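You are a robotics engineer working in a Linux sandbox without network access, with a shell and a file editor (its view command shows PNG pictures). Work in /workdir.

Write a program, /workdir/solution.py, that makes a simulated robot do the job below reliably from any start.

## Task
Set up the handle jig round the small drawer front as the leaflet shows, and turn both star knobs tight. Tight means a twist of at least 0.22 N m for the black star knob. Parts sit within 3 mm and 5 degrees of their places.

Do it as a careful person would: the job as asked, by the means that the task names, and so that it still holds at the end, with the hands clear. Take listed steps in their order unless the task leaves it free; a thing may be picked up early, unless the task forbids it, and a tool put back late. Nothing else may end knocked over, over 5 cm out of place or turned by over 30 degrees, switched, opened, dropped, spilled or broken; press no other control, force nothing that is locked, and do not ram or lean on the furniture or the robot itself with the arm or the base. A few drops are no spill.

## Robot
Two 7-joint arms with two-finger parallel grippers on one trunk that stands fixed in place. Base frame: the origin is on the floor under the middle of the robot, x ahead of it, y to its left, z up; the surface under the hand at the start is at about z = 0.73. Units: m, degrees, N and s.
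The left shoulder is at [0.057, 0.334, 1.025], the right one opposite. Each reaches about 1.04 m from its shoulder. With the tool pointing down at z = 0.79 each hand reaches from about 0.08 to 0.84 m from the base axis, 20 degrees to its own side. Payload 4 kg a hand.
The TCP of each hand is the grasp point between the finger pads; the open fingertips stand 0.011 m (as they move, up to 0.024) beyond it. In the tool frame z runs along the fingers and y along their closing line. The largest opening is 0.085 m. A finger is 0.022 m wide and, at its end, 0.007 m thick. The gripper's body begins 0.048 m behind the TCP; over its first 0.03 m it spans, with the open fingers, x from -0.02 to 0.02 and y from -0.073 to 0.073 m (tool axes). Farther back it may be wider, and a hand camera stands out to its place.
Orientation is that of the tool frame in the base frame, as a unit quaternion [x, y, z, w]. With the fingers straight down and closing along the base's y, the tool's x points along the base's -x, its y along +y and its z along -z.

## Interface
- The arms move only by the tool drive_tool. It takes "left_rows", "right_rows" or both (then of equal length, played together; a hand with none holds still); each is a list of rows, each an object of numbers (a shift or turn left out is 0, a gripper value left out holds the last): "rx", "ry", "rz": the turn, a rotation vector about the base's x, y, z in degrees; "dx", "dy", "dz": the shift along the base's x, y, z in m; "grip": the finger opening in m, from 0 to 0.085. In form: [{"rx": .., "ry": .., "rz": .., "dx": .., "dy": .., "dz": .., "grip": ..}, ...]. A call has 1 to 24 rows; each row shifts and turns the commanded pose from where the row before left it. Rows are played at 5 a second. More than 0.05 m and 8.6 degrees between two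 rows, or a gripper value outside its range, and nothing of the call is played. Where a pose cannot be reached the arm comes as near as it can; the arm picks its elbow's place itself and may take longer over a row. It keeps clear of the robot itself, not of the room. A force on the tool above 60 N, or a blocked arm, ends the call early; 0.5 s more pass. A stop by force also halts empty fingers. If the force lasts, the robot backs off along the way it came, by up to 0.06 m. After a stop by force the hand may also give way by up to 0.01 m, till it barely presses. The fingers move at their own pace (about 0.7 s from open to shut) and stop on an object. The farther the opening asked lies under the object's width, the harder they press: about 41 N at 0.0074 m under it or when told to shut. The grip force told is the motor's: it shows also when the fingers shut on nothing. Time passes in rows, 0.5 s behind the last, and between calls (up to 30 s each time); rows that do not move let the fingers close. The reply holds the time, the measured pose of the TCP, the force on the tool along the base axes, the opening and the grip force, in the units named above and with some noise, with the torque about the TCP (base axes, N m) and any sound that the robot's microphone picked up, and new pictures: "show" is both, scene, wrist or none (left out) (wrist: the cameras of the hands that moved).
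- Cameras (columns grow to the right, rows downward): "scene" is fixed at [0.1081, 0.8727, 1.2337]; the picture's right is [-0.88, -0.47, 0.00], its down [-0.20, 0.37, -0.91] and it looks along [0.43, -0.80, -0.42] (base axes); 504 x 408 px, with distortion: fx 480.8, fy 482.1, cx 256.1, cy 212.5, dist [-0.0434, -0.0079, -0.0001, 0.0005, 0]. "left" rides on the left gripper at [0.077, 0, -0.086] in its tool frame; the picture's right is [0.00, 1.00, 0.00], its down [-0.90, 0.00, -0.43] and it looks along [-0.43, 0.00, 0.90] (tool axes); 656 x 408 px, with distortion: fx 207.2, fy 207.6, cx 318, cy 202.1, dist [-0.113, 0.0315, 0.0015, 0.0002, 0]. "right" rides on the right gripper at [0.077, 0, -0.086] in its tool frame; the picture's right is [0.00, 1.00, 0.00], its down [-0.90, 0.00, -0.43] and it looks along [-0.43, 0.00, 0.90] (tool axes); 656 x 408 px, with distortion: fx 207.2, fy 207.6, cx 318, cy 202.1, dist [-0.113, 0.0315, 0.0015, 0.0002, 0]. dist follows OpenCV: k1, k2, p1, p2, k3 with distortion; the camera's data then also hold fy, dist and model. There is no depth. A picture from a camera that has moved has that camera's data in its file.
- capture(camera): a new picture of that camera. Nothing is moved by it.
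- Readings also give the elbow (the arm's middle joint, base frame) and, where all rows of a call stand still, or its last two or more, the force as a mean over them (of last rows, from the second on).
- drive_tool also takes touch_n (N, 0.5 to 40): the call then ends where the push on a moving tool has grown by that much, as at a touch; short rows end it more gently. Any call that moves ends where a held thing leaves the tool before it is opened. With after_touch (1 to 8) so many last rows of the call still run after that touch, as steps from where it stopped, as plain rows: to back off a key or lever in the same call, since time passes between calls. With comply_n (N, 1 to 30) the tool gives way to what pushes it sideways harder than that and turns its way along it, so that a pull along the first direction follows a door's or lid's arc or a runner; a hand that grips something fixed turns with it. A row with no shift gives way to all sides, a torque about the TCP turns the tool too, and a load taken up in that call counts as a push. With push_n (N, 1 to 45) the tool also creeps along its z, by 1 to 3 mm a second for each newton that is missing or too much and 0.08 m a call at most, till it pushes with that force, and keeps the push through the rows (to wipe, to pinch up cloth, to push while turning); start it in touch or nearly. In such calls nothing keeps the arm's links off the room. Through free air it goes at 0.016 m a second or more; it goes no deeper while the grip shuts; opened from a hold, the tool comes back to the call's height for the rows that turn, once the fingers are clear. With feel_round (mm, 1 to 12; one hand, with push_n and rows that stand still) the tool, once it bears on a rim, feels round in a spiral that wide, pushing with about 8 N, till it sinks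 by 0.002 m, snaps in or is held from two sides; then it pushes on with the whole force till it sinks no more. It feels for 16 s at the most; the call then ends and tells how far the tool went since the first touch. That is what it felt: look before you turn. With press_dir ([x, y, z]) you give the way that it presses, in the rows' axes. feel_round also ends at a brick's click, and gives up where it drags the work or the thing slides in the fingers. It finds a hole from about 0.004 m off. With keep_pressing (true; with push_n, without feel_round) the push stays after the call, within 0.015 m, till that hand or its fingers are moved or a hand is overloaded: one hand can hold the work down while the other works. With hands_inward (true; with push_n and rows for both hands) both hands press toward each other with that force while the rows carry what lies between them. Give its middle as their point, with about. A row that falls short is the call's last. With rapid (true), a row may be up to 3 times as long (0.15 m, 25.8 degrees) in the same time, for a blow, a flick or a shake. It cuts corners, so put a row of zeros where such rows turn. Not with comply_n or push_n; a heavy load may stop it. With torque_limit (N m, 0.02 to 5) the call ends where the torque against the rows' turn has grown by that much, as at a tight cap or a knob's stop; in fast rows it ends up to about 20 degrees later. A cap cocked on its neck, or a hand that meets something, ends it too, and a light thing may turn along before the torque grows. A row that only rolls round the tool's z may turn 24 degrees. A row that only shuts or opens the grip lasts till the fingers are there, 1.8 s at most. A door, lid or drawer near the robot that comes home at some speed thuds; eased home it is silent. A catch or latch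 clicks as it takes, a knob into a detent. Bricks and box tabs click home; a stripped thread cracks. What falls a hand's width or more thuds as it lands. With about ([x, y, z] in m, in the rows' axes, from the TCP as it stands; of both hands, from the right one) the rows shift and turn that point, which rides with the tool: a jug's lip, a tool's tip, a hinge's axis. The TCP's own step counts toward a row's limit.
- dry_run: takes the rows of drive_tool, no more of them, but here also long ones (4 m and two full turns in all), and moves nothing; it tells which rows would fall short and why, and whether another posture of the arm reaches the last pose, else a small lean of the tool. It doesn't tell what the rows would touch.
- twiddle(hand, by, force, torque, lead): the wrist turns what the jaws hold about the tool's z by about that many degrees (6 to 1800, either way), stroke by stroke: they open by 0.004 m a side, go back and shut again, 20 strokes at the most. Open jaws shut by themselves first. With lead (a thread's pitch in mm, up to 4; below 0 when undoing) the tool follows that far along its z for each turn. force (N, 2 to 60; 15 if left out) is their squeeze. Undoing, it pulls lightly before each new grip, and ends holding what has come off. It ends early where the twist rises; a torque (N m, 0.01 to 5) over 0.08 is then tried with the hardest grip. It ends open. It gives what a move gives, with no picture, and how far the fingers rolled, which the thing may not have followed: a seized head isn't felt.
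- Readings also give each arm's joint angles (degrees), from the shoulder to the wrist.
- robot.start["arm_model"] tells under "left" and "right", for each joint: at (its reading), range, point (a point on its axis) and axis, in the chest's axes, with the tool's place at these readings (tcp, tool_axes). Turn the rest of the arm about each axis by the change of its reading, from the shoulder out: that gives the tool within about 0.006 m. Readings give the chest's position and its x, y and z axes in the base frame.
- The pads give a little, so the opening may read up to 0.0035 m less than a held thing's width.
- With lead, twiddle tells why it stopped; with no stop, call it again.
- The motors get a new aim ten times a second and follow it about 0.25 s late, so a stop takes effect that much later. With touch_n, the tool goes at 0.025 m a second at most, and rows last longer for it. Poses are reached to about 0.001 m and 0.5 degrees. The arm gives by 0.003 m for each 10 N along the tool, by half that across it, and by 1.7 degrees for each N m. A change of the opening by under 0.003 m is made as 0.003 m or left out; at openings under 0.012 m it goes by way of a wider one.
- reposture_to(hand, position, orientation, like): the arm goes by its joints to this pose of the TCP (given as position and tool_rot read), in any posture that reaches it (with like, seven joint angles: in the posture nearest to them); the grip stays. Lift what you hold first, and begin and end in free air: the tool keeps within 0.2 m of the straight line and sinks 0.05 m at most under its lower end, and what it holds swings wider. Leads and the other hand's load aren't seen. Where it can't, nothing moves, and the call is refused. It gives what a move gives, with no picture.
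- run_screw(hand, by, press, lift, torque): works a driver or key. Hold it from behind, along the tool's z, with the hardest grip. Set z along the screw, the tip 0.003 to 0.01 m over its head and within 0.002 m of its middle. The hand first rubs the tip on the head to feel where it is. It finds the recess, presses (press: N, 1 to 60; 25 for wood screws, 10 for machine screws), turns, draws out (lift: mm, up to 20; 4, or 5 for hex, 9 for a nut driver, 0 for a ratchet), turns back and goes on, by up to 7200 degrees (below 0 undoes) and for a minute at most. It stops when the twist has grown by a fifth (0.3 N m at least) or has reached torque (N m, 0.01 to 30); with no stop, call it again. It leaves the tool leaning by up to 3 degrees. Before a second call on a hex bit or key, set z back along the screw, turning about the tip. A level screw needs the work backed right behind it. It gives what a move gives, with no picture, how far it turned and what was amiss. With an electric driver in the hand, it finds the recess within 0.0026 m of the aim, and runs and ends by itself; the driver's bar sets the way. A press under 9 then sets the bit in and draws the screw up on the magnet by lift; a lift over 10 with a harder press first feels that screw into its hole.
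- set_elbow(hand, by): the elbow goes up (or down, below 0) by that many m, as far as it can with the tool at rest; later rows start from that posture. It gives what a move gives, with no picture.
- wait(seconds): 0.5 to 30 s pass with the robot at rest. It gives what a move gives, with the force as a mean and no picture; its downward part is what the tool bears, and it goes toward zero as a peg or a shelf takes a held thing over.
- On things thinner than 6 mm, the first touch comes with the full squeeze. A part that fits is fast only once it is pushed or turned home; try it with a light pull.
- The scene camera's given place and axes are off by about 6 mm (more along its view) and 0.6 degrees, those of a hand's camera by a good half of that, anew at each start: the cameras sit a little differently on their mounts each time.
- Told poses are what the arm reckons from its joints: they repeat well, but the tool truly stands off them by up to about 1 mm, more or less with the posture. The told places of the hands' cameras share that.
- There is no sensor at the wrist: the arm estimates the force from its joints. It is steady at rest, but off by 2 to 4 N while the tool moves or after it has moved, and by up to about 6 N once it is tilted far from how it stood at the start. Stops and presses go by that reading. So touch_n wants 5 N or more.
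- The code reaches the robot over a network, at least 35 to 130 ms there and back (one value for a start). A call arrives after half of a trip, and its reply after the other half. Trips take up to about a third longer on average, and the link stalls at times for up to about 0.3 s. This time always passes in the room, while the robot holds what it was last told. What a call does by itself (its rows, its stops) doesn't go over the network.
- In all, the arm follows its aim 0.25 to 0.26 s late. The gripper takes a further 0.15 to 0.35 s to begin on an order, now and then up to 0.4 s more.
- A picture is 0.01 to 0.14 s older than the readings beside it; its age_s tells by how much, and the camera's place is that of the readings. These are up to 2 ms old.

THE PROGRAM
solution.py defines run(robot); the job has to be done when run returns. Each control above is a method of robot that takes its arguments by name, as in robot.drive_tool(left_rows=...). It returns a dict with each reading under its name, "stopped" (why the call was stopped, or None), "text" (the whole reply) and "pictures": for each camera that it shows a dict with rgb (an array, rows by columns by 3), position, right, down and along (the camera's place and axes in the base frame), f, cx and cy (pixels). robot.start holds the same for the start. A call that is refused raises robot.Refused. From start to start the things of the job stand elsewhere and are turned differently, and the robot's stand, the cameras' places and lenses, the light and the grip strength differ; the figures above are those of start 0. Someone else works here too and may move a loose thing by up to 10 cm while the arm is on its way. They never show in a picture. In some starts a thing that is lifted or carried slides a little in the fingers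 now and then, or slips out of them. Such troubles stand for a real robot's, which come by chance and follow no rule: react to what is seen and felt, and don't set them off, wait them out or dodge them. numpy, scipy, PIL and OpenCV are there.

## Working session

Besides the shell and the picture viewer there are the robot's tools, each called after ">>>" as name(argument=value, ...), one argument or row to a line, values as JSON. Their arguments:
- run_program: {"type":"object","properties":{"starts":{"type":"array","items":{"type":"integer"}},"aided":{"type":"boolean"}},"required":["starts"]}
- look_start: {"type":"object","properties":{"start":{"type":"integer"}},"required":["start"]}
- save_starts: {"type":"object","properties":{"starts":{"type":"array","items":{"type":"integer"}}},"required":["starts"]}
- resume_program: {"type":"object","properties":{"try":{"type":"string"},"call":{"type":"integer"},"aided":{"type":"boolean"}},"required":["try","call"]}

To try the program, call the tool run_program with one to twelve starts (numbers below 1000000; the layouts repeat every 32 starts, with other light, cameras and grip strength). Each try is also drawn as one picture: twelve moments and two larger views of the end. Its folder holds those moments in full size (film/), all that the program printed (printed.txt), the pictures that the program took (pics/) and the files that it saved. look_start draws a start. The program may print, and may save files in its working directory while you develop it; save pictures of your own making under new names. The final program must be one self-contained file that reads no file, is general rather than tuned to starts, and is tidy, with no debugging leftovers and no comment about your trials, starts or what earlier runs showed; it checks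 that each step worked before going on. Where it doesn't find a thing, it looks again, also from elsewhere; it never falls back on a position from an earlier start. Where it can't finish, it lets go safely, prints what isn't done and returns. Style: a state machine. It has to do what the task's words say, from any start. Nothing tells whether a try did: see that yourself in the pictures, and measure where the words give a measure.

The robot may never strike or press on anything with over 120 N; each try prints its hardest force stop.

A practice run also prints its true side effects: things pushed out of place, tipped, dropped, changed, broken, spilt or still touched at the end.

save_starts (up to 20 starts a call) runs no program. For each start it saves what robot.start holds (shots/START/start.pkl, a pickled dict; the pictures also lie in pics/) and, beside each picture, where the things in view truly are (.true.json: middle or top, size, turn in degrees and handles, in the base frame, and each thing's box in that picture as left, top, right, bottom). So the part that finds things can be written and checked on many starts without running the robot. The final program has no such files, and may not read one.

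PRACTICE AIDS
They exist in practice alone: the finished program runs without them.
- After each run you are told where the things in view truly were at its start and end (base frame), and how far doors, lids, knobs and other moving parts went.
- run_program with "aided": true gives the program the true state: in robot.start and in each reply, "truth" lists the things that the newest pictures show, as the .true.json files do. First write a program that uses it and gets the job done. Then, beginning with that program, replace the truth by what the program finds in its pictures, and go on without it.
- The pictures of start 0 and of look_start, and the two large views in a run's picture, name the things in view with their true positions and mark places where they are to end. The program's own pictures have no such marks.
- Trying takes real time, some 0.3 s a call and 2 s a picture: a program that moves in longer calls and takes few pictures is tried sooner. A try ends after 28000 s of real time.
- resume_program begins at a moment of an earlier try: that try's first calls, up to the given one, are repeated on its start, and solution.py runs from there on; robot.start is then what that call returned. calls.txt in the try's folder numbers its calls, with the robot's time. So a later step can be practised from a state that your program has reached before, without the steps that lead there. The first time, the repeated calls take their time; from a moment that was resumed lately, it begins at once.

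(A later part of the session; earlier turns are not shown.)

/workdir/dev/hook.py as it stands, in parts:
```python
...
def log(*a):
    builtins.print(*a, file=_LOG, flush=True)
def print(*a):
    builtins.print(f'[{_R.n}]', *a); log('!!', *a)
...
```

>>> run_program(
  starts=[16,20,23,29,34,35,36,37,38,39,40,41],
  aided=true,
)

```text
start 16: the program ran to its end; ended at 1293 s after 528 calls; force stops 0; side effects: none; picture: runs/022_start16/film.png
truly, at the start (base frame, m): brass dog middle [0.898, 0.333, 0.747], turned 174.0 degrees; brass dog middle [0.487, 0.291, 0.747], turned -67.0 degrees; brass dog middle [0.587, 0.423, 0.747], turned -122.0 degrees; brass dog middle [0.812, 0.407, 0.747], turned -82.0 degrees; silver drill bush middle [0.494, 0.246, 0.741], turned -112.0 degrees; silver drill bush middle [0.455, 0.208, 0.741], turned -17.0 degrees; black drill bush middle [0.76, 0.413, 0.741], turned 43.0 degrees; small drawer front middle [0.524, -0.193, 0.739], turned -91.0 degrees; dowelled fence middle [0.41, -0.083, 0.746], turned -119.0 degrees; red guide bar middle [0.712, 0.093, 0.746], turned 95.0 degrees; spacer block middle [0.497, 0.015, 0.739], turned -87.0 degrees; thick washer middle [0.735, 0.355, 0.766], turned -90.0 degrees; spacer block middle [0.71, -0.323, 0.739], turned 34.0 degrees; thick washer middle [0.735, 0.295, 0.766], turned -90.0 degrees; black star knob middle [0.669, -0.135, 0.74], turned 56.0 degrees; black star knob middle [0.761, -0.244, 0.74], turned 109.0 degrees
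truly, at the end (base frame, m): brass dog middle [0.629, 0.115, 0.753], turned -146.0 degrees; brass dog middle [0.628, 0.006, 0.753], turned -125.0 degrees; silver drill bush middle [0.591, 0.123, 0.785], turned -126.0 degrees; silver drill bush middle [0.59, -0.005, 0.785], turned -26.0 degrees; black drill bush middle [0.591, 0.059, 0.785], turned 4.0 degrees; small drawer front middle [0.59, 0.06, 0.763], turned -90.0 degrees; dowelled fence middle [0.551, 0.06, 0.756], turned -90.0 degrees; red guide bar middle [0.591, 0.059, 0.779], turned 90.0 degrees; spacer block middle [0.591, 0.184, 0.763], turned 0.0 degrees; spacer block middle [0.59, -0.064, 0.763], turned 90.0 degrees; thick washer middle [0.59, -0.066, 0.786], turned -128.0 degrees; black star knob middle [0.59, -0.065, 0.799], turned 10.0 degrees; black star knob middle [0.59, 0.185, 0.799], turned -141.0 degrees; brass knob middle [0.51, 0.485, 0.753], turned 90.0 degrees; dark drawer middle [0.53, 0.553, 0.774], turned -90.0 degrees; brass knob middle [0.56, 0.485, 0.753], turned 90.0 degrees
[126] The brass dog was not held as it should be.
[528] The jig is set up and both knobs are tight.
528 calls, 170 pics, 982s

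start 20: the program ran to its end; ended at 1239 s after 476 calls; force stops 0; side effects: none; picture: runs/022_start20/film.png
truly, at the start (base frame, m): brass dog middle [0.906, 0.306, 0.747], turned 179.0 degrees; brass dog middle [0.397, 0.157, 0.747], turned 134.0 degrees; brass dog middle [0.639, 0.146, 0.74], turned 28.0 degrees; brass dog middle [0.482, 0.161, 0.747], turned 98.0 degrees; silver drill bush middle [0.679, 0.353, 0.74], turned -160.0 degrees; silver drill bush middle [0.571, 0.304, 0.741], turned -122.0 degrees; black drill bush middle [0.572, 0.146, 0.741], turned 60.0 degrees; small drawer front middle [0.454, -0.309, 0.739], turned 43.0 degrees; dowelled fence middle [0.665, -0.432, 0.746], turned 175.0 degrees; red guide bar middle [0.447, -0.066, 0.736], turned -96.0 degrees; spacer block middle [0.737, -0.182, 0.739], turned -64.0 degrees; thick washer middle [0.735, 0.255, 0.766], turned -90.0 degrees; spacer block middle [0.837, -0.325, 0.739], turned -26.0 degrees; thick washer middle [0.735, 0.195, 0.766], turned -90.0 degrees; black star knob middle [0.724, -0.27, 0.74], turned 67.0 degrees; black star knob middle [0.684, -0.34, 0.74], turned 78.0 degrees
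truly, at the end (base frame, m): brass dog middle [0.629, -0.095, 0.753], turned 140.0 degrees; brass dog middle [0.628, 0.015, 0.753], turned 96.0 degrees; silver drill bush middle [0.59, -0.105, 0.785], turned -90.0 degrees; silver drill bush middle [0.589, 0.023, 0.785], turned -152.0 degrees; black drill bush middle [0.589, -0.04, 0.785], turned 48.0 degrees; small drawer front middle [0.591, -0.04, 0.763], turned 90.0 degrees; dowelled fence middle [0.552, -0.04, 0.756], turned -90.0 degrees; red guide bar middle [0.59, -0.04, 0.779], turned -90.0 degrees; spacer block middle [0.59, -0.164, 0.763], turned -90.0 degrees; thick washer middle [0.59, -0.165, 0.786], turned -171.0 degrees; spacer block middle [0.591, 0.086, 0.763], turned 0.0 degrees; black star knob middle [0.59, -0.165, 0.799], turned 78.0 degrees; black star knob middle [0.59, 0.085, 0.799], turned 82.0 degrees; brass knob middle [0.51, 0.385, 0.753], turned 90.0 degrees; dark drawer middle [0.53, 0.453, 0.774], turned -90.0 degrees; brass knob middle [0.56, 0.385, 0.753], turned 90.0 degrees
[334] The silver bush has been moved to where there is more room.
[476] The jig is set up and both knobs are tight.
476 calls, 132 pics, 966s

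start 23: the program ran to its end; ended at 1130 s after 428 calls; force stops 0; side effects: none; picture: runs/022_start23/film.png
truly, at the start (base frame, m): brass dog middle [0.478, 0.081, 0.747], turned 58.0 degrees; brass dog middle [0.66, 0.21, 0.747], turned 146.0 degrees; brass dog middle [0.709, 0.387, 0.747], turned 11.0 degrees; brass dog middle [0.607, 0.345, 0.747], turned -68.0 degrees; silver drill bush middle [0.597, 0.202, 0.741], turned -106.0 degrees; silver drill bush middle [0.492, 0.187, 0.741], turned -100.0 degrees; black drill bush middle [0.49, 0.373, 0.741], turned 50.0 degrees; small drawer front middle [0.43, -0.281, 0.739], turned 30.0 degrees; dowelled fence middle [0.603, -0.26, 0.749], turned -90.0 degrees; red guide bar middle [0.725, 0.01, 0.746], turned -90.0 degrees; spacer block middle [0.795, -0.262, 0.739], turned 127.0 degrees; thick washer middle [0.735, 0.305, 0.766], turned -90.0 degrees; spacer block middle [0.644, -0.401, 0.739], turned -172.0 degrees; thick washer middle [0.735, 0.245, 0.766], turned -90.0 degrees; black star knob middle [0.688, -0.217, 0.74], turned 101.0 degrees; black star knob middle [0.782, -0.191, 0.74], turned 115.0 degrees
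truly, at the end (base frame, m): brass dog middle [0.629, 0.065, 0.753], turned 50.0 degrees; brass dog middle [0.629, -0.045, 0.753], turned -26.0 degrees; silver drill bush middle [0.589, -0.055, 0.785], turned -128.0 degrees; silver drill bush middle [0.59, 0.074, 0.785], turned -103.0 degrees; black drill bush middle [0.59, 0.009, 0.785], turned 17.0 degrees; small drawer front middle [0.59, 0.009, 0.763], turned 90.0 degrees; dowelled fence middle [0.551, 0.01, 0.756], turned -91.0 degrees; red guide bar middle [0.59, 0.009, 0.779], turned -90.0 degrees; spacer block middle [0.589, 0.135, 0.763], turned -180.0 degrees; thick washer middle [0.591, -0.115, 0.786], turned -128.0 degrees; spacer block middle [0.59, -0.115, 0.763], turned -90.0 degrees; black star knob middle [0.59, -0.115, 0.799], turned 80.0 degrees; black star knob middle [0.59, 0.135, 0.799], turned -141.0 degrees; brass knob middle [0.51, 0.435, 0.753], turned 90.0 degrees; dark drawer middle [0.53, 0.503, 0.774], turned -90.0 degrees; brass knob middle [0.56, 0.435, 0.753], turned 90.0 degrees
[428] The jig is set up and both knobs are tight.
428 calls, 128 pics, 939s

start 29: the program ran to its end; ended at 1262 s after 528 calls; force stops 0; side effects: none; picture: runs/022_start29/film.png
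truly, at the start (base frame, m): brass dog middle [0.351, 0.17, 0.747], turned -62.0 degrees; brass dog middle [0.672, 0.395, 0.747], turned -122.0 degrees; brass dog middle [0.677, 0.227, 0.747], turned -5.0 degrees; brass dog middle [0.459, 0.112, 0.747], turned 97.0 degrees; silver drill bush middle [0.795, 0.362, 0.741], turned -110.0 degrees; silver drill bush middle [0.461, 0.388, 0.741], turned 159.0 degrees; black drill bush middle [0.577, 0.403, 0.741], turned 168.0 degrees; small drawer front middle [0.541, -0.192, 0.739], turned -89.0 degrees; dowelled fence middle [0.677, -0.2, 0.746], turned 77.0 degrees; red guide bar middle [0.725, 0.06, 0.746], turned -90.0 degrees; spacer block middle [0.432, -0.008, 0.739], turned -45.0 degrees; thick washer middle [0.735, 0.355, 0.766], turned -90.0 degrees; spacer block middle [0.407, -0.198, 0.739], turned 152.0 degrees; thick washer middle [0.735, 0.295, 0.766], turned -90.0 degrees; black star knob middle [0.766, -0.176, 0.74], turned -175.0 degrees; black star knob middle [0.751, -0.269, 0.74], turned -119.0 degrees
truly, at the end (base frame, m): brass dog middle [0.628, 0.005, 0.753], turned -18.0 degrees; brass dog middle [0.629, 0.115, 0.753], turned 99.0 degrees; silver drill bush middle [0.591, -0.005, 0.785], turned -150.0 degrees; silver drill bush middle [0.59, 0.123, 0.785], turned 132.0 degrees; black drill bush middle [0.59, 0.059, 0.785], turned 128.0 degrees; small drawer front middle [0.59, 0.059, 0.763], turned -90.0 degrees; dowelled fence middle [0.551, 0.06, 0.756], turned 90.0 degrees; red guide bar middle [0.59, 0.059, 0.779], turned -90.0 degrees; spacer block middle [0.591, 0.184, 0.763], turned 0.0 degrees; spacer block middle [0.591, -0.064, 0.763], turned 180.0 degrees; thick washer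 middle [0.589, -0.064, 0.786], turned -125.0 degrees; black star knob middle [0.59, 0.185, 0.799], turned -61.0 degrees; black star knob middle [0.59, -0.065, 0.799], turned -135.0 degrees; brass knob middle [0.51, 0.485, 0.753], turned 90.0 degrees; dark drawer middle [0.53, 0.553, 0.774], turned -90.0 degrees; brass knob middle [0.56, 0.485, 0.753], turned 90.0 degrees
[191] Things round the drawer front are not where they were.
[528] The jig is set up and both knobs are tight.
528 calls, 170 pics, 1016s

start 34: the program ran to its end; ended at 1337 s after 559 calls; force stops 0; side effects: none; picture: runs/022_start34/film.png
truly, at the start (base frame, m): brass dog middle [0.497, 0.141, 0.747], turned 173.0 degrees; brass dog middle [0.481, 0.205, 0.747], turned 127.0 degrees; brass dog middle [0.39, 0.366, 0.747], turned 91.0 degrees; brass dog middle [0.388, 0.258, 0.747], turned 1.0 degrees; silver drill bush middle [0.792, 0.353, 0.741], turned 143.0 degrees; silver drill bush middle [0.673, 0.133, 0.741], turned 146.0 degrees; black drill bush middle [0.539, 0.223, 0.741], turned 17.0 degrees; small drawer front middle [0.523, -0.26, 0.739], turned -83.0 degrees; dowelled fence middle [0.422, -0.106, 0.746], turned 151.0 degrees; red guide bar middle [0.725, 0.06, 0.746], turned -90.0 degrees; spacer block middle [0.43, 0.098, 0.739], turned 128.0 degrees; thick washer middle [0.735, 0.355, 0.766], turned -90.0 degrees; spacer block middle [0.755, -0.313, 0.739], turned 1.0 degrees; thick washer middle [0.735, 0.295, 0.766], turned -90.0 degrees; black star knob middle [0.669, -0.169, 0.74], turned 102.0 degrees; black star knob middle [0.817, -0.221, 0.74], turned -138.0 degrees
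truly, at the end (base frame, m): brass dog middle [0.629, 0.115, 0.753], turned 118.0 degrees; brass dog middle [0.629, 0.005, 0.753], turned -19.0 degrees; silver drill bush middle [0.59, -0.004, 0.785], turned 107.0 degrees; silver drill bush middle [0.59, 0.125, 0.785], turned 137.0 degrees; black drill bush middle [0.589, 0.06, 0.785], turned 102.0 degrees; small drawer front middle [0.59, 0.059, 0.763], turned -90.0 degrees; dowelled fence middle [0.551, 0.06, 0.756], turned 90.0 degrees; red guide bar middle [0.59, 0.061, 0.779], turned -90.0 degrees; spacer block middle [0.59, 0.186, 0.763], turned 180.0 degrees; spacer block middle [0.59, -0.064, 0.763], turned -1.0 degrees; black star knob middle [0.59, -0.065, 0.799], turned 84.0 degrees; black star knob middle [0.59, 0.185, 0.799], turned -63.0 degrees; brass knob middle [0.51, 0.485, 0.753], turned 90.0 degrees; dark drawer middle [0.53, 0.553, 0.774], turned -90.0 degrees; brass knob middle [0.56, 0.485, 0.753], turned 90.0 degrees; brass knob middle [0.61, 0.485, 0.753], turned 90.0 degrees
[310] The black bush was not held as it should be.
[559] The jig is set up and both knobs are tight.
559 calls, 170 pics, 1110s

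start 35: the program ran to its end; ended at 1151 s after 437 calls; force stops 0; side effects: none; picture: runs/022_start35/film.png
truly, at the start (base frame, m): brass dog middle [0.761, 0.249, 0.747], turned 22.0 degrees; brass dog middle [0.605, 0.43, 0.747], turned -68.0 degrees; brass dog middle [0.45, 0.186, 0.747], turned -109.0 degrees; brass dog middle [0.451, 0.108, 0.747], turned 89.0 degrees; silver drill bush middle [0.463, 0.294, 0.741], turned -120.0 degrees; silver drill bush middle [0.503, 0.214, 0.741], turned -107.0 degrees; black drill bush middle [0.6, 0.239, 0.741], turned -107.0 degrees; small drawer front middle [0.385, -0.115, 0.739], turned -166.0 degrees; dowelled fence middle [0.729, -0.336, 0.746], turned -21.0 degrees; red guide bar middle [0.72, 0.075, 0.746], turned -77.0 degrees; spacer block middle [0.554, -0.14, 0.739], turned -2.0 degrees; thick washer middle [0.735, 0.355, 0.766], turned -90.0 degrees; spacer block middle [0.655, -0.191, 0.739], turned 150.0 degrees; thick washer middle [0.735, 0.295, 0.766], turned -90.0 degrees; black star knob middle [0.759, -0.166, 0.74], turned 84.0 degrees; black star knob middle [0.735, -0.231, 0.74], turned 151.0 degrees
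truly, at the end (base frame, m): brass dog middle [0.629, 0.115, 0.753], turned -116.0 degrees; brass dog middle [0.629, 0.005, 0.753], turned 68.0 degrees; silver drill bush middle [0.591, 0.123, 0.785], turned -142.0 degrees; silver drill bush middle [0.591, -0.005, 0.785], turned -122.0 degrees; black drill bush middle [0.591, 0.059, 0.785], turned -127.0 degrees; small drawer front middle [0.59, 0.06, 0.763], turned -89.0 degrees; dowelled fence middle [0.551, 0.061, 0.756], turned 90.0 degrees; red guide bar middle [0.591, 0.059, 0.779], turned -90.0 degrees; black star knob middle [0.59, 0.185, 0.799], turned -65.0 degrees; black star knob middle [0.59, -0.065, 0.799], turned 79.0 degrees; brass knob middle [0.51, 0.485, 0.753], turned 90.0 degrees; dark drawer middle [0.53, 0.553, 0.774], turned -90.0 degrees; brass knob middle [0.56, 0.485, 0.753], turned 90.0 degrees; brass knob middle [0.61, 0.485, 0.753], turned 90.0 degrees; pale drawer middle [0.62, 0.553, 0.774], turned -90.0 degrees; pale drawer middle [0.53, 0.645, 0.774], turned -90.0 degrees
[437] The jig is set up and both knobs are tight.
437 calls, 128 pics, 930s

start 36: the program ran to its end; ended at 1193 s after 451 calls; force stops 0; side effects: none; picture: runs/022_start36/film.png
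truly, at the start (base frame, m): brass dog middle [0.421, 0.076, 0.747], turned 138.0 degrees; brass dog middle [0.621, 0.19, 0.747], turned 75.0 degrees; brass dog middle [0.325, 0.116, 0.747], turned 58.0 degrees; brass dog middle [0.835, 0.275, 0.747], turned -165.0 degrees; silver drill bush middle [0.516, 0.19, 0.741], turned 61.0 degrees; silver drill bush middle [0.487, 0.131, 0.74], turned -89.0 degrees; black drill bush middle [0.688, 0.209, 0.741], turned -73.0 degrees; small drawer front middle [0.421, -0.145, 0.739], turned -63.0 degrees; dowelled fence middle [0.679, -0.263, 0.746], turned 90.0 degrees; red guide bar middle [0.73, 0.012, 0.746], turned -91.0 degrees; spacer block middle [0.817, -0.356, 0.739], turned -3.0 degrees; thick washer middle [0.735, 0.305, 0.766], turned -90.0 degrees; spacer block middle [0.73, -0.344, 0.739], turned -172.0 degrees; thick washer middle [0.735, 0.245, 0.766], turned -90.0 degrees; black star knob middle [0.731, -0.176, 0.74], turned -152.0 degrees; black star knob middle [0.759, -0.255, 0.74], turned 112.0 degrees
truly, at the end (base frame, m): brass dog middle [0.629, -0.045, 0.753], turned 143.0 degrees; brass dog middle [0.628, 0.065, 0.753], turned 70.0 degrees; silver drill bush middle [0.591, 0.073, 0.785], turned 53.0 degrees; silver drill bush middle [0.591, -0.055, 0.785], turned 94.0 degrees; black drill bush middle [0.591, 0.01, 0.785], turned -92.0 degrees; small drawer front middle [0.59, 0.01, 0.763], turned -90.0 degrees; dowelled fence middle [0.552, 0.01, 0.756], turned 90.0 degrees; red guide bar middle [0.591, 0.009, 0.779], turned -90.0 degrees; spacer block middle [0.591, 0.136, 0.763], turned 91.0 degrees; thick washer middle [0.59, -0.115, 0.786], turned -132.0 degrees; spacer block middle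 [0.59, -0.114, 0.763], turned -180.0 degrees; black star knob middle [0.59, -0.115, 0.799], turned -131.0 degrees; black star knob middle [0.59, 0.135, 0.799], turned 149.0 degrees; dark drawer middle [0.53, 0.503, 0.774], turned -90.0 degrees; brass knob middle [0.61, 0.435, 0.753], turned 90.0 degrees; pale drawer middle [0.62, 0.503, 0.774], turned -90.0 degrees
[451] The jig is set up and both knobs are tight.
451 calls, 129 pics, 992s

start 37: the program ran to its end; ended at 1236 s after 473 calls; force stops 0; side effects: none; picture: runs/022_start37/film.png
truly, at the start (base frame, m): brass dog middle [0.67, 0.418, 0.74], turned -172.0 degrees; brass dog middle [0.412, 0.049, 0.747], turned -111.0 degrees; brass dog middle [0.68, 0.151, 0.747], turned -3.0 degrees; brass dog middle [0.507, -0.023, 0.747], turned 155.0 degrees; silver drill bush middle [0.483, 0.248, 0.741], turned 112.0 degrees; silver drill bush middle [0.487, 0.434, 0.741], turned -123.0 degrees; black drill bush middle [0.452, 0.382, 0.741], turned 53.0 degrees; small drawer front middle [0.434, -0.188, 0.739], turned -32.0 degrees; dowelled fence middle [0.651, -0.307, 0.746], turned 95.0 degrees; red guide bar middle [0.725, 0.06, 0.746], turned -90.0 degrees; spacer block middle [0.535, -0.352, 0.739], turned 30.0 degrees; thick washer middle [0.735, 0.355, 0.766], turned -90.0 degrees; spacer block middle [0.716, -0.375, 0.739], turned -96.0 degrees; thick washer middle [0.735, 0.295, 0.766], turned -90.0 degrees; black star knob middle [0.661, -0.117, 0.74], turned 96.0 degrees; black star knob middle [0.717, -0.296, 0.74], turned 29.0 degrees
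truly, at the end (base frame, m): brass dog middle [0.629, 0.005, 0.753], turned -126.0 degrees; brass dog middle [0.629, 0.115, 0.753], turned -15.0 degrees; silver drill bush middle [0.591, -0.004, 0.785], turned -117.0 degrees; silver drill bush middle [0.591, 0.124, 0.785], turned -157.0 degrees; black drill bush middle [0.591, 0.06, 0.785], turned 19.0 degrees; small drawer front middle [0.59, 0.06, 0.763], turned -90.0 degrees; dowelled fence middle [0.552, 0.06, 0.756], turned 90.0 degrees; red guide bar middle [0.591, 0.06, 0.779], turned -90.0 degrees; spacer block middle [0.591, -0.065, 0.763], turned 90.0 degrees; thick washer middle [0.591, -0.065, 0.786], turned -139.0 degrees; spacer block middle [0.59, 0.186, 0.763], turned 90.0 degrees; black star knob middle [0.59, 0.185, 0.799], turned 85.0 degrees; black star knob middle [0.59, -0.065, 0.799], turned 10.0 degrees; dark drawer middle [0.53, 0.553, 0.774], turned -90.0 degrees; brass knob middle [0.56, 0.485, 0.753], turned 90.0 degrees; brass knob middle [0.61, 0.485, 0.753], turned 90.0 degrees
[473] The jig is set up and both knobs are tight.
473 calls, 127 pics, 993s

start 38: the program ran to its end; ended at 1198 s after 470 calls; force stops 0; side effects: none; picture: runs/022_start38/film.png
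truly, at the start (base frame, m): brass dog middle [0.716, 0.33, 0.747], turned 120.0 degrees; brass dog middle [0.398, 0.162, 0.747], turned 61.0 degrees; brass dog middle [0.663, 0.318, 0.747], turned 54.0 degrees; brass dog middle [0.455, 0.022, 0.747], turned -88.0 degrees; silver drill bush middle [0.478, 0.326, 0.741], turned -178.0 degrees; silver drill bush middle [0.43, 0.103, 0.741], turned -49.0 degrees; black drill bush middle [0.687, -0.002, 0.74], turned 88.0 degrees; small drawer front middle [0.442, -0.33, 0.739], turned -135.0 degrees; dowelled fence middle [0.399, -0.19, 0.746], turned 174.0 degrees; red guide bar middle [0.725, -0.04, 0.746], turned -90.0 degrees; spacer block middle [0.441, -0.068, 0.739], turned 54.0 degrees; thick washer middle [0.735, 0.255, 0.766], turned -90.0 degrees; spacer block middle [0.729, -0.402, 0.739], turned 27.0 degrees; thick washer middle [0.735, 0.195, 0.766], turned -90.0 degrees; black star knob middle [0.734, -0.281, 0.74], turned 53.0 degrees; black star knob middle [0.824, -0.347, 0.74], turned 101.0 degrees
truly, at the end (base frame, m): brass dog middle [0.629, -0.094, 0.753], turned -10.0 degrees; brass dog middle [0.629, 0.015, 0.753], turned -101.0 degrees; silver drill bush middle [0.589, -0.103, 0.785], turned 143.0 degrees; silver drill bush middle [0.589, 0.024, 0.785], turned -41.0 degrees; black drill bush middle [0.59, -0.04, 0.785], turned 64.0 degrees; small drawer front middle [0.59, -0.039, 0.763], turned -90.0 degrees; dowelled fence middle [0.551, -0.04, 0.756], turned -90.0 degrees; red guide bar middle [0.589, -0.039, 0.779], turned -90.0 degrees; spacer block middle [0.589, 0.085, 0.763], turned 90.0 degrees; thick washer middle [0.59, 0.084, 0.786], turned -113.0 degrees; spacer block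 middle [0.59, -0.164, 0.763], turned 0.0 degrees; thick washer middle [0.59, -0.166, 0.786], turned -115.0 degrees; black star knob middle [0.59, -0.165, 0.799], turned 11.0 degrees; black star knob middle [0.59, 0.085, 0.799], turned 156.0 degrees; brass knob middle [0.51, 0.385, 0.753], turned 90.0 degrees; dark drawer middle [0.53, 0.453, 0.774], turned -90.0 degrees
[323] The black bush has been moved to where there is more room.
[470] The jig is set up and both knobs are tight.
470 calls, 133 pics, 954s

start 39: the program ran to its end; ended at 1105 s after 424 calls; force stops 0; side effects: none; picture: runs/022_start39/film.png
truly, at the start (base frame, m): brass dog middle [0.712, 0.142, 0.747], turned 178.0 degrees; brass dog middle [0.455, 0.332, 0.747], turned 32.0 degrees; brass dog middle [0.383, 0.103, 0.747], turned -86.0 degrees; brass dog middle [0.712, 0.297, 0.747], turned -24.0 degrees; silver drill bush middle [0.652, 0.141, 0.741], turned -13.0 degrees; silver drill bush middle [0.491, 0.09, 0.741], turned 97.0 degrees; black drill bush middle [0.427, 0.231, 0.741], turned 170.0 degrees; small drawer front middle [0.529, -0.288, 0.739], turned -87.0 degrees; dowelled fence middle [0.603, -0.31, 0.749], turned -90.0 degrees; red guide bar middle [0.724, -0.038, 0.746], turned -86.0 degrees; spacer block middle [0.339, -0.254, 0.739], turned 131.0 degrees; thick washer middle [0.735, 0.255, 0.766], turned -90.0 degrees; spacer block middle [0.751, -0.361, 0.739], turned -151.0 degrees; thick washer middle [0.735, 0.195, 0.766], turned -90.0 degrees; black star knob middle [0.703, -0.26, 0.74], turned 80.0 degrees; black star knob middle [0.829, -0.313, 0.74], turned 142.0 degrees
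truly, at the end (base frame, m): brass dog middle [0.628, 0.015, 0.753], turned 161.0 degrees; brass dog middle [0.629, -0.094, 0.753], turned -28.0 degrees; silver drill bush middle [0.591, 0.023, 0.785], turned -31.0 degrees; silver drill bush middle [0.591, -0.104, 0.785], turned 82.0 degrees; black drill bush middle [0.59, -0.041, 0.785], turned 155.0 degrees; small drawer front middle [0.59, -0.04, 0.763], turned -90.0 degrees; dowelled fence middle [0.551, -0.04, 0.756], turned -90.0 degrees; red guide bar middle [0.59, -0.04, 0.779], turned -90.0 degrees; spacer block middle [0.589, 0.086, 0.763], turned -180.0 degrees; thick washer middle [0.591, -0.165, 0.786], turned -82.0 degrees; spacer block middle [0.591, -0.164, 0.763], turned -90.0 degrees; black star knob middle [0.59, -0.165, 0.799], turned 79.0 degrees; black star knob middle [0.59, 0.085, 0.799], turned 160.0 degrees; brass knob middle [0.51, 0.385, 0.753], turned 90.0 degrees; dark drawer middle [0.53, 0.453, 0.774], turned -90.0 degrees; brass knob middle [0.56, 0.385, 0.753], turned 90.0 degrees
[424] The jig is set up and both knobs are tight.
424 calls, 128 pics, 871s

start 40: the program ran to its end; ended at 1083 s after 423 calls; force stops 0; side effects: none; picture: runs/022_start40/film.png
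truly, at the start (base frame, m): brass dog middle [0.531, 0.161, 0.747], turned 13.0 degrees; brass dog middle [0.388, 0.073, 0.747], turned 68.0 degrees; brass dog middle [0.625, 0.316, 0.747], turned 108.0 degrees; brass dog middle [0.686, 0.317, 0.747], turned 157.0 degrees; silver drill bush middle [0.465, 0.168, 0.741], turned -146.0 degrees; silver drill bush middle [0.468, 0.232, 0.741], turned -141.0 degrees; black drill bush middle [0.812, 0.225, 0.741], turned 145.0 degrees; small drawer front middle [0.398, -0.179, 0.739], turned 4.0 degrees; dowelled fence middle [0.66, -0.317, 0.746], turned 63.0 degrees; red guide bar middle [0.725, -0.039, 0.746], turned -93.0 degrees; spacer block middle [0.671, -0.439, 0.739], turned 178.0 degrees; thick washer middle [0.735, 0.255, 0.766], turned -90.0 degrees; spacer block middle [0.833, -0.319, 0.739], turned -5.0 degrees; thick washer middle [0.735, 0.195, 0.766], turned -90.0 degrees; black star knob middle [0.767, -0.226, 0.74], turned 95.0 degrees; black star knob middle [0.765, -0.335, 0.74], turned 117.0 degrees
truly, at the end (base frame, m): brass dog middle [0.629, 0.015, 0.753], turned 47.0 degrees; brass dog middle [0.629, -0.094, 0.753], turned 84.0 degrees; silver drill bush middle [0.589, 0.024, 0.785], turned -153.0 degrees; silver drill bush middle [0.59, -0.104, 0.785], turned -175.0 degrees; black drill bush middle [0.59, -0.039, 0.785], turned 111.0 degrees; small drawer front middle [0.59, -0.04, 0.763], turned 91.0 degrees; dowelled fence middle [0.551, -0.04, 0.756], turned 90.0 degrees; red guide bar middle [0.59, -0.04, 0.779], turned -90.0 degrees; spacer block middle [0.59, -0.164, 0.763], turned -90.0 degrees; spacer block middle [0.59, 0.086, 0.763], turned 90.0 degrees; thick washer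 middle [0.591, -0.164, 0.786], turned -114.0 degrees; black star knob middle [0.59, 0.085, 0.799], turned 82.0 degrees; black star knob middle [0.59, -0.165, 0.799], turned 80.0 degrees; brass knob middle [0.51, 0.385, 0.753], turned 90.0 degrees; dark drawer middle [0.53, 0.453, 0.774], turned -90.0 degrees; brass knob middle [0.56, 0.385, 0.753], turned 90.0 degrees
[423] The jig is set up and both knobs are tight.
423 calls, 127 pics, 859s

start 41: the program ran to its end; ended at 1088 s after 421 calls; force stops 0; side effects: none; picture: runs/022_start41/film.png
truly, at the start (base frame, m): brass dog middle [0.556, 0.317, 0.747], turned 141.0 degrees; brass dog middle [0.386, 0.135, 0.747], turned 102.0 degrees; brass dog middle [0.867, 0.232, 0.747], turned 61.0 degrees; brass dog middle [0.665, 0.128, 0.747], turned -121.0 degrees; silver drill bush middle [0.825, 0.195, 0.741], turned -9.0 degrees; silver drill bush middle [0.671, 0.301, 0.741], turned 65.0 degrees; black drill bush middle [0.559, 0.157, 0.741], turned -135.0 degrees; small drawer front middle [0.424, -0.307, 0.739], turned -34.0 degrees; dowelled fence middle [0.654, -0.345, 0.746], turned -96.0 degrees; red guide bar middle [0.726, -0.02, 0.746], turned -86.0 degrees; spacer block middle [0.458, -0.15, 0.739], turned -76.0 degrees; thick washer middle [0.735, 0.255, 0.766], turned -90.0 degrees; spacer block middle [0.659, -0.226, 0.739], turned -40.0 degrees; thick washer middle [0.735, 0.195, 0.766], turned -90.0 degrees; black star knob middle [0.735, -0.247, 0.74], turned 94.0 degrees; black star knob middle [0.716, -0.384, 0.74], turned -1.0 degrees
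truly, at the end (base frame, m): brass dog middle [0.629, 0.015, 0.753], turned 117.0 degrees; brass dog middle [0.629, -0.095, 0.753], turned -169.0 degrees; silver drill bush middle [0.59, -0.105, 0.785], turned -31.0 degrees; silver drill bush middle [0.59, 0.023, 0.785], turned 35.0 degrees; black drill bush middle [0.59, -0.041, 0.785], turned -149.0 degrees; small drawer front middle [0.59, -0.04, 0.763], turned -90.0 degrees; dowelled fence middle [0.551, -0.04, 0.756], turned -90.0 degrees; red guide bar middle [0.59, -0.041, 0.779], turned -90.0 degrees; spacer block middle [0.59, -0.164, 0.763], turned -90.0 degrees; black star knob middle [0.59, 0.085, 0.799], turned 77.0 degrees; black star knob middle [0.59, -0.165, 0.799], turned 10.0 degrees; brass knob middle [0.51, 0.385, 0.753], turned 90.0 degrees; dark drawer middle [0.53, 0.453, 0.774], turned -90.0 degrees; brass knob middle [0.56, 0.385, 0.753], turned 90.0 degrees; pale drawer middle [0.53, 0.545, 0.774], turned -90.0 degrees; pale drawer middle [0.62, 0.453, 0.774], turned -90.0 degrees
[421] The jig is set up and both knobs are tight.
421 calls, 128 pics, 878s
```

```bash
cd /workdir; for r in 022_start16 022_start34; do grep -B14 -m1 'not held as' runs/$r/log.txt | cut -c1-190; grep -A600 -m1 'not held as' runs/$r/log.txt | grep -E '^     (brass dog|black bush)' | head -4; echo; done; grep -E '^     drawer' runs/022_start29/log.txt
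```

```text
   > refresh True 0.68 [812.9 408.  746.8] [ 7.4 -0.   0. ]
   plan left brass dog cost 1.15 pick [812.  407.2 775.5] [  9.8 -11.3  41. ] open 20/36 goal [628.2   6.3 753.6] [-4.5 -0.1  0. ] slot True drop 0.0
== grasp @118 336s
   > plan_route 5 z820
  119 t230 l 2  [811.7 406.7 820.3] [ 10.  -11.5  40.9] F[-0.8 -0.4  0.2] g36.3 E[ 446  338 1193]  
  120 t233 l 12 {'touch_n': 7.0} [811.8 406.5 775.6] [ 10.  -11.5  40.9] F[-1.3  0.2  1.1] g36.3 E[ 453  332 1174]  
  121 t235 l 2  [811.7 406.5 775.6] [ 10.  -11.5  40.9] F[-1.3  0.4  1.2] g19.5 E[ 453  332 1174]  
  122 t237 l 7 {'touch_n': 20} [811.9 407.7 806.1] [ 10.  -11.5  40.9] F[-1.3 -0.3 -0.6] g19.5 E[ 447  335 1187]  
  123 t237 l 1 {'show': 'wrist'} [811.9 407.6 806.2] [ 10.  -11.5  40.9] F[-1.1 -0.5  0. ] g0.0 E[ 447  335 1187] stopped in row 1 (left hand): the held thing left the tool; the commanded po
   > fit_held brass dog 0.31 moved [-2.1 -1.2 -0.8] [-0.  0.  0.] at [811.2 407.6 776.6] [40.9 -0.2  0.1]
== recover @123 341s
  124 t240 l wait {'seconds': 1.5} [811.9 407.6 806.2] [ 10.  -11.5  40.9] F[-1.1 -0.4  0.1] g0.0 E[ 447  335 1187]  
  125 t241 l 2  [811.9 407.6 806.3] [ 10.  -11.5  40.9] F[-1.1 -0.4  0. ] g32.1 E[ 447  335 1187]  
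  126 t242 l 4  [811.8 407.7 851.2] [  9.9 -11.5  40.9] F[-1.   0.  -0.4] g32.1 E[ 441  337 1203]  
!! The brass dog was not held as it should be.
     brass dog 0.75 [810.5 407.7 746.8] [-8.2 -0.   0. ]
     brass dog 0.75 [897.7 333.9 746.8] [-6. -0.  0.]
     brass dog 0.64 [487.2 291.7 746.8] [-3.7 -0.  -0. ]
     black bush 0.72 [759.7 413.5 741.5] [ 2.9 -0.   0. ]

   > plan_route 5 z814
  301 t538 l 1  [539.  231.9 813.9] [-45.   -1.8  92.3] F[-2.   0.5 -0.9] g28.0 E[ 349  481 1289]  
  302 t541 l 12 {'touch_n': 7.0} [539.1 232.4 767.9] [-45.   -1.4  91.8] F[-1.9  1.3 -0.2] g28.0 E[ 373  492 1255]  
  303 t543 l 2  [539.1 232.3 767.5] [-45.   -1.4  91.8] F[-1.9  1.2 -0.2] g13.2 E[ 373  492 1255]  
  304 t545 l 7 {'touch_n': 20} [538.7 231.9 798.5] [-44.9  -1.5  91.7] F[-2.2  0.8 -0.6] g13.2 E[ 359  485 1278]  
  305 t545 l 1 {'show': 'wrist'} [538.6 231.8 798.1] [-45.   -1.3  91.7] F[-2.2  0.8 -0.8] g13.2 E[ 358  485 1277]  
   > fit_held black bush 0.25 moved [0.2 0.1 0. ] [-0.  -0.1 -0. ] at [539.  222.4 772.2] [ 91.6   0.1 179.9]
== recover @305 651s
  306 t548 l wait {'seconds': 1.5} [538.6 231.8 798.1] [-45.   -1.3  91.7] F[-2.2  0.8 -0.7] g13.2 E[ 358  485 1277]  
   > plan_route 5 z800
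  307 t550 l 11  [419.8   9.4 798. ] [-44.9  -1.7  92.2] F[-1.8  1.8 -0.5] g13.2 E[ 402  450 1237]  
  308 t553 l 18 {'touch_n': 7.0} [419.8   9.3 767.3] [-45.   -1.6  92.1] F[-2.   1.   0.1] g13.2 E[ 422  475 1180] stopped in row 10 (left hand): the force on the tool changed by as much as 
  309 t554 l 2  [419.8   9.3 767.3] [-45.   -1.6  92.1] F[-2.   0.9 -0.4] g24.8 E[ 422  475 1180]  
  310 t556 l 4  [420.5   9.5 812.6] [-44.9  -1.7  92.1] F[-1.4  0.   0.3] g24.8 E[ 388  437 1264]  
!! The black bush was not held as it should be.
     black bush 0.62 [420.7   0.1 741.5] [ 179.9   -0.  -180. ]

     drawer front 0.78 [ 539.3 -192.2  739. ] [ 0.9 -0.  -0. ]
     drawer front 0.72 [ 468.6 -214.2  739. ] [ 1.3 -0.  -0. ]
```

```bash
cd /workdir && python - <<'E'
import glob,re,collections,numpy as np
S=collections.defaultdict(list); M=collections.defaultdict(list); R=collections.defaultdict(list)
for f in sorted(glob.glob('runs/02[12]*/log.txt')):
    st=''
    for l in open(f):
        if l.startswith('=='): st=l.split()[1]
        m=re.match(r'   > fit_held ([a-z ]+) (-?[\d.]+) ',l)
        if m: S[m[1],st].append(float(m[2]))
        m=re.match(r'   > measure ([a-z ]+) (-?[\d.]+) ',l)
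        if m: M[m[1],st].append(float(m[2]))
        m=re.match(r'   > refresh (\w+) (-?[\d.]+) ',l)
        if m: R[m[1]].append(float(m[2]))
for n,D in (('held',S),('measure',M),('refresh',R)):
    for k in sorted(D): v=np.sort(D[k]); print(n,k,len(v),v[:4],np.median(v),v[-1])
E
```

```text
held ('black bush', 'align') 20 [0.43 0.44 0.44 0.45] 0.47 0.51
held ('black bush', 'grasp') 22 [0.25 0.31 0.4  0.46] 0.51 0.55
held ('black bush', 'set_down') 1 [0.48] 0.48 0.48
held ('brass dog', 'align') 99 [0.1  0.44 0.47 0.49] 0.58 0.71
held ('brass dog', 'grasp') 98 [0.31 0.44 0.49 0.52] 0.61 0.75
held ('drawer front', 'align') 21 [0.52 0.53 0.54 0.55] 0.57 0.62
held ('drawer front', 'grasp') 21 [0.56 0.59 0.76 0.77] 0.78 0.83
held ('fence', 'align') 22 [0.38 0.5  0.52 0.52] 0.585 0.68
held ('fence', 'grasp') 22 [0.47 0.52 0.58 0.6 ] 0.785 0.83
held ('guide bar', 'align') 20 [0.51 0.53 0.54 0.54] 0.585 0.66
held ('guide bar', 'grasp') 20 [0.52 0.53 0.55 0.57] 0.62 0.76
held ('silver bush', 'align') 41 [0.56 0.57 0.59 0.6 ] 0.63 0.7
held ('silver bush', 'grasp') 41 [0.35 0.5  0.57 0.57] 0.64 0.72
held ('silver bush', 'set_down') 1 [0.47] 0.47 0.47
held ('spacer block', 'align') 41 [0.57 0.61 0.63 0.63] 0.71 0.75
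held ('spacer block', 'grasp') 41 [0.54 0.54 0.56 0.57] 0.69 0.77
held ('star knob', 'align') 42 [0.37 0.38 0.52 0.62] 0.715 0.77
held ('star knob', 'grasp') 40 [0.42 0.47 0.48 0.5 ] 0.72 0.78
held ('washer', 'align') 40 [0.48 0.48 0.56 0.58] 0.7 0.76
held ('washer', 'grasp') 40 [0.53 0.55 0.57 0.58] 0.71 0.77
measure ('black bush', 'release') 20 [0.62 0.64 0.64 0.64] 0.67 0.7
measure ('black bush', 'survey') 1 [0.08] 0.08 0.08
measure ('brass dog', 'release') 94 [0.64 0.67 0.67 0.68] 0.73 0.79
measure ('brass dog', 'survey') 133 [0.08 0.09 0.09 0.09] 0.11 0.17
measure ('drawer front', 'release') 21 [0.54 0.54 0.54 0.55] 0.62 0.67
measure ('drawer front', 'survey') 8 [0.1  0.11 0.12 0.12] 0.12 0.14
measure ('fence', 'release') 22 [0.45 0.51 0.52 0.55] 0.63 0.74
measure ('guide bar', 'release') 20 [0.66 0.67 0.69 0.7 ] 0.715 0.76
measure ('silver bush', 'release') 40 [0.73 0.77 0.77 0.78] 0.81 0.84
measure ('spacer block', 'release') 41 [0.54 0.59 0.6  0.6 ] 0.63 0.76
measure ('spacer block', 'survey') 2 [0.1  0.11] 0.10500000000000001 0.11
measure ('star knob', 'tighten') 40 [0.54 0.62 0.67 0.67] 0.77 0.82
measure ('washer', 'release') 40 [0.65 0.66 0.68 0.72] 0.81 0.87
refresh False 8 [0.02 0.02 0.03 0.03] 0.035 0.08
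refresh True 356 [0.51 0.52 0.53 0.55] 0.73 0.88
```

```bash
cd /workdir && python - <<'E'
import glob,re,collections,numpy as np
for f in sorted(glob.glob('runs/02[12]*/log.txt')+glob.glob('runs/01[78]*/log.txt')):
    st=''
    for l in open(f):
        if l.startswith('=='): st=l.split()[1]; at=l.split()[2]
        m=re.match(r'   > fit_held ([a-z ]+) (-?[\d.]+) moved \[(.*?)\] \[(.*?)\]',l)
        if m and st!='grasp':
            v=np.array(m[3].split(),float); r=np.array(m[4].split(),float)
            if np.abs(v).max()>1.0 or np.abs(r).max()>1.5: print(f.split('/')[1],st,at,m[1],m[2],v,r)
E
grep -h 'left the tool' runs/0[12]*/log.txt | wc -l; grep -l 'left the tool' runs/0[12]*/log.txt; grep -c "did not go in" runs/02[12]*/log.txt | grep -v ':0'; grep -c feel_round runs/02[12]*/log.txt | grep -v ':0'
```

```text
017_start3 align @259 fence 0.54 [-0.4 -1.7 -1.7] [ 0.1 -0.   0.2]
017_start5 hand_over @194 brass dog 0.74 [0.8 1.4 0.4] [0.3 0.1 0. ]
017_start5 hand_over @194 brass dog 0.52 [-1.4  0.5  1.2] [-0.  -0.1  0.1]
017_start5 align @241 drawer front 0.63 [-1.4  0.1  0.2] [-0.2  0.   0.1]
017_start5 align @274 spacer block 0.63 [ 0.4  1.6 -0.8] [ 0.1  0.1 -0.1]
017_start6 align @101 brass dog 0.60 [-0.3  1.1  0.3] [-0.1 -0.1 -0. ]
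017_start6 hand_over @467 black bush 0.63 [ 0.1 -2.5  0.1] [ 0. -0.  0.]
017_start8 align @149 brass dog 0.55 [1.4 0.7 0.3] [ 0.1 -0.1 -0. ]
017_start8 align @197 spacer block 0.74 [ 0.2 -2.  -0.9] [-0.   0.   0.4]
017_start8 align @303 spacer block 0.63 [-0.5 -1.2 -0.3] [-0.1 -0.1  0.3]
017_start8 align @419 star knob 0.69 [ 0.5 -1.1 -0.4] [ 0.1 -0.1 -0.2]
017_start9 align @113 brass dog 0.57 [-0.3 -1.1  0.4] [-0. -0. -0.]
017_start9 align @409 guide bar 0.53 [-0.   0.8 -1.2] [-0. -0. -0.]
018_start10 align @645 spacer block 0.63 [ 0.2 -1.1  0.2] [ 0.  -0.  -0.2]
018_start10 align @665 guide bar 0.58 [ 0.1  1.1 -0.9] [ 0.1 -0.   0.1]
018_start10 align @857 washer 0.47 [ 0.1 -0.4 -1.1] [ 0.1 -0.   0. ]
018_start10 hand_over @1106 star knob 0.68 [ 1.5 -5.3  2.1] [ 0.2 -0.6 -0.1]
018_start10 align @1144 star knob 0.72 [ 0.8 -1.6  1. ] [ 0.1 -0.1  0.2]
018_start13 hand_over @382 fence 0.53 [ 1.3 -0.3  0.6] [ 0.  -0.1  0.2]
018_start13 hand_over @382 fence 0.79 [ 1.4 -1.9 -0.8] [ 0.   0.1 -0.1]
018_start13 align @397 fence 0.54 [ 0.7  1.2 -0.7] [-0.   0.   0.1]
018_start13 align @417 drawer front 0.49 [-0.2  1.6 -0.2] [-0.1  0.   0.4]
018_start13 hand_over @1014 star knob 0.37 [-0.7  0.7  0.7] [ 1.  -1.8  0.5]
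018_start13 hand_over @1014 star knob 0.72 [ 3.1 -3.   0.1] [-0.2  0.3 -0.1]
018_start13 align @1041 star knob 0.71 [2.  0.2 0.2] [ 0.1  0.  -0.6]
018_start15 hand_over @260 brass dog 0.55 [-1.4  0.5 -0.3] [ 0.1  0.  -0. ]
018_start15 align @274 brass dog 0.58 [-0.8 -0.1 -1.9] [-0.   0.1 -0. ]
018_start15 align @308 drawer front 0.57 [-1.2 -0.1 -0.6] [ 0.1 -0.   0.1]
018_start15 align @431 spacer block 0.68 [-0.8  0.6 -5.4] [ 0.2 -0.1  0.2]
018_start15 hand_over @452 spacer block 0.58 [-1.6 -0.6  0.5] [ 0.  0. -0.]
018_start15 align @466 spacer block 0.61 [-1.2 -1.2 -1.4] [ 0.1 -0.   0.2]
018_start16 hand_over @338 brass dog 0.61 [ 0.4 -1.2 -0.6] [0.1 0.1 0.1]
018_start17 align @332 brass dog 0.58 [-0.8 -0.7 -2. ] [ 0. -0. -0.]
018_start19 align @537 spacer block 0.58 [ 0.1  1.5 -1.8] [ 0. -0.  0.]
018_start19 hand_over @817 silver bush 0.62 [-1.3 -1.3  0.1] [-0.  -0.1 -0.1]
018_start19 hand_over @1169 silver bush 0.59 [-1.1  0.4 -0.4] [-0.1  0.  -0. ]
018_start19 align @1572 star knob 0.53 [-1.   0.4  1.2] [-0.  -0.   2.1]
021_start11 align @279 fence 0.38 [-0.3  1.1 -1.4] [ 0.   0.1 -0.2]
021_start11 align @296 drawer front 0.57 [-0.9 -1.2  0.2] [-0.2 -0.   0. ]
021_start20 align @278 brass dog 0.56 [-0.3 -1.9 -0.2] [-0.1  0.  -0. ]
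021_start22 align @145 brass dog 0.10 [0.2 0.2 2. ] [ 0. -0.  0.]
021_start22 align @274 brass dog 0.59 [ 0.6 -2.7 -2.8] [ 0.1 -0.   0. ]
021_start22 align @583 spacer block 0.70 [ 1.5 -0.4 -1.1] [ 0.2 -0.   0.4]
021_start24 align @109 brass dog 0.58 [-0.  -0.3 -2.5] [ 0.   0.1 -0. ]
021_start24 align @128 brass dog 0.58 [-0.3  0.7  1.1] [-0.1 -0.1  0. ]
021_start24 align @236 spacer block 0.71 [ 0.5  0.2 -1.7] [ 0.  -0.1  0.5]
021_start24 align @385 star knob 0.73 [ 0.5 -2.  -0.2] [ 0.1 -0.1 -1.2]
021_start25 align @288 fence 0.60 [ 0.2  1.2 -0.3] [-0.1 -0.  -0.3]
021_start25 align @596 star knob 0.74 [ 0.2  0.8 -1.4] [ 0.  -0.1  0.2]
021_start26 align @267 brass dog 0.55 [-1.  -1.5 -2.3] [-0.   0.1 -0. ]
021_start26 align @432 silver bush 0.66 [ 0.1 -0.4 -2.2] [ 0. -0. -0.]
021_start28 align @144 brass dog 0.63 [0.4 0.1 1.1] [-0.2 -0.   0. ]
021_start28 align @200 drawer front 0.52 [ 0.9 -1.2  0. ] [ 0.2  0.  -0.1]
021_start28 align @367 star knob 0.71 [-1.2 -0.6 -0.1] [-0.  -0.2 -0.1]
021_start28 align @389 star knob 0.72 [-1.3 -0.8  0.3] [-0.1  0.1 -0.4]
021_start30 align @464 star knob 0.76 [-0.8 -1.2  0. ] [0.1 0.  0.2]
021_start30 align @485 star knob 0.69 [-0.  -1.5  0.3] [ 0.   0.  -0.1]
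022_start16 align @231 brass dog 0.67 [-0.1 -0.1 -2.2] [-0.  -0.1  0.1]
022_start16 align @266 brass dog 0.71 [-0.  -0.3 -1.6] [ 0.1 -0.  -0.1]
022_start16 align @358 guide bar 0.59 [ 0.1  0.6 -1.1] [ 0.2 -0.   0. ]
022_start16 align @444 washer 0.66 [0.4 0.6 1.1] [-0.1 -0.  -0. ]
022_start20 align @358 silver bush 0.70 [-0.1  0.4  2.2] [-0.1  0.  -0. ]
022_start23 align @202 drawer front 0.55 [-0.7 -1.4 -0.1] [-0.2 -0.   0.2]
022_start23 align @220 spacer block 0.68 [ 0.1 -1.3  0.2] [ 0. -0.  0.]
022_start23 align @386 star knob 0.71 [-0.3 -1.8  0.9] [-0.1  0.3 -1.2]
022_start29 align @125 brass dog 0.55 [-0.  -0.1 -1.1] [-0.1  0.   0. ]
022_start29 align @142 brass dog 0.55 [-0.6  0.2  1.4] [-0.1 -0.  -0. ]
022_start29 align @410 silver bush 0.70 [-0.4 -0.6 -1.2] [ 0.  -0.1 -0. ]
022_start29 align @486 star knob 0.71 [-1.9  0.5 -1.5] [ 0.1 -0.2  0.6]
022_start34 align @161 brass dog 0.58 [-0.2  0.4 -1.3] [ 0.1 -0.  -0. ]
022_start34 align @441 black bush 0.49 [ 1.1  1.  -0.3] [-0.1  0.  -0. ]
022_start35 align @164 brass dog 0.57 [-0.1 -0.2  1.1] [-0.  0.  0.]
022_start35 align @183 fence 0.50 [-0.1  1.9 -0.8] [-0.2 -0.  -0. ]
022_start35 align @239 spacer block 0.64 [-0.9 -0.3 -1.2] [ 0.  -0.   0.1]
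022_start35 align @259 guide bar 0.59 [ 0.1  0.2 -1.1] [ 0.1 -0.  -0.1]
022_start35 align @365 star knob 0.72 [-0.6 -0.7 -1.2] [ 0.1  0.  -1.5]
022_start35 align @388 star knob 0.37 [-0.4  0.5  0.3] [1.  0.8 1.7]
022_start36 align @332 silver bush 0.63 [-0.1  3.8  1.7] [-0.1 -0.  -0. ]
022_start37 align @144 brass dog 0.61 [0.5 0.4 1.5] [-0.1  0.   0. ]
022_start37 align @229 spacer block 0.63 [ 1.1  0.1 -0.4] [0.1 0.  0. ]
022_start37 align @248 spacer block 0.68 [ 0.4  0.  -2.2] [ 0.1  0.  -0.1]
022_start37 align @349 silver bush 0.64 [ 0.3  1.7 -0.4] [-0.  0.  0.]
022_start38 align @185 fence 0.57 [-0.3  0.8 -4.3] [-0.1 -0.  -0.2]
022_start38 align @221 spacer block 0.68 [ 0.1 -0.9  1.9] [0.2 0.  0.1]
022_start40 align @199 drawer front 0.56 [ 1.6  1.1 -0.1] [-0.  0. -0.]
022_start40 align @217 spacer block 0.70 [ 1.5  0.1 -1.2] [ 0.1  0.  -0.3]
022_start40 align @236 spacer block 0.65 [ 1.5  0.5 -2. ] [ 0.1  0.  -0.1]
022_start41 align @235 spacer block 0.72 [-0.1  0.3 -1.5] [ 0.  -0.  -0.1]
12
runs/014_start2/log.txt
runs/014_start4/log.txt
runs/017_start3/log.txt
runs/017_start7/log.txt
runs/018_start10/log.txt
runs/018_start17/log.txt
runs/021_start22/log.txt
runs/021_start26/log.txt
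runs/022_start16/log.txt
runs/021_start11/log.txt:2
runs/021_start20/log.txt:1
runs/021_start21/log.txt:1
runs/021_start22/log.txt:2
runs/021_start26/log.txt:2
runs/021_start30/log.txt:1
runs/022_start20/log.txt:1
runs/022_start23/log.txt:1
runs/022_start29/log.txt:2
runs/022_start34/log.txt:2
runs/022_start35/log.txt:3
runs/022_start36/log.txt:4
runs/022_start37/log.txt:1
runs/022_start38/log.txt:1
runs/022_start39/log.txt:1
```

```bash
cd /workdir && python - <<'E'
import glob,re
for f in sorted(glob.glob('runs/02[12]*/log.txt')):
    L=open(f).read().split('\n')
    for i,l in enumerate(L):
        if 'feel_round' in l:
            h=[x for x in L[:i] if 'fit_held' in x][-1]; p=[x for x in L[:i] if 'plan ' in x][-1]
            z=lambda s:re.findall(r'\[([^\]]*)\] \[',s.split('}')[-1])[0]
            m=[x for x in L[i:i+14] if 'measure' in x]
            print(f.split('/')[1],l.split()[0],h.split('moved')[0][14:],z(L[i-1]),'->',z(l),'lean',re.findall(r'\] \[([^\]]*)\] F',l)[0],'|',(m[0].split('off')[1][:18] if m else ''))
E
```

```text
Traceback (most recent call last):
  File "<stdin>", line 9, in <module>
IndexError: list index out of range
```

```bash
cd /workdir && python - <<'E'
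import glob,re
for f in sorted(glob.glob('runs/02[12]*/log.txt')):
    L=open(f).read().split('\n')
    for i,l in enumerate(L):
        if 'feel_round' in l:
            h=[x for x in L[:i] if 'fit_held' in x][-1]
            B=lambda s:re.findall(r'\[([^\]]*)\]',s.split('}')[-1])
            m=[x for x in L[i:i+14] if 'measure' in x]
            import numpy as np
            d=np.array(B(l)[0].split(),float)-np.array(B(L[i-1])[0].split(),float)
            print(f.split('/')[1],l.split()[0],h.split('moved')[0][14:],d.round(1),'lean',B(l)[1],'|',(m[0].split('off')[1][:18] if m else ''))
E
```

```text
Traceback (most recent call last):
  File "<stdin>", line 11, in <module>
IndexError: list index out of range
```

```bash
cd /workdir && python - <<'E'
import glob,re,numpy as np
for f in sorted(glob.glob('runs/02[12]*/log.txt')):
    L=open(f).read().split('\n')
    for i,l in enumerate(L):
        if "'feel_round'" in l:
            h=[x for x in L[:i] if 'fit_held' in x][-1]
            B=lambda s:re.findall(r'\[([^\]]*)\]',s.split('}')[-1])
            m=[x for x in L[i:i+14] if 'measure' in x]; prev=[x for x in L[:i] if 'touch_n' in x and re.match(r'  \d',x)][-1]
            d=np.array(B(l)[0].split(),float)-np.array(B(prev)[0].split(),float)
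            print(f.split('/')[1],l.split()[0],h.split('moved')[0][14:],d.round(1),'lean',B(l)[1],'|',(m[0].split('off')[1][:18] if m else ''))
E
```

```text
Traceback (most recent call last):
  File "<stdin>", line 10, in <module>
IndexError: list index out of range
```

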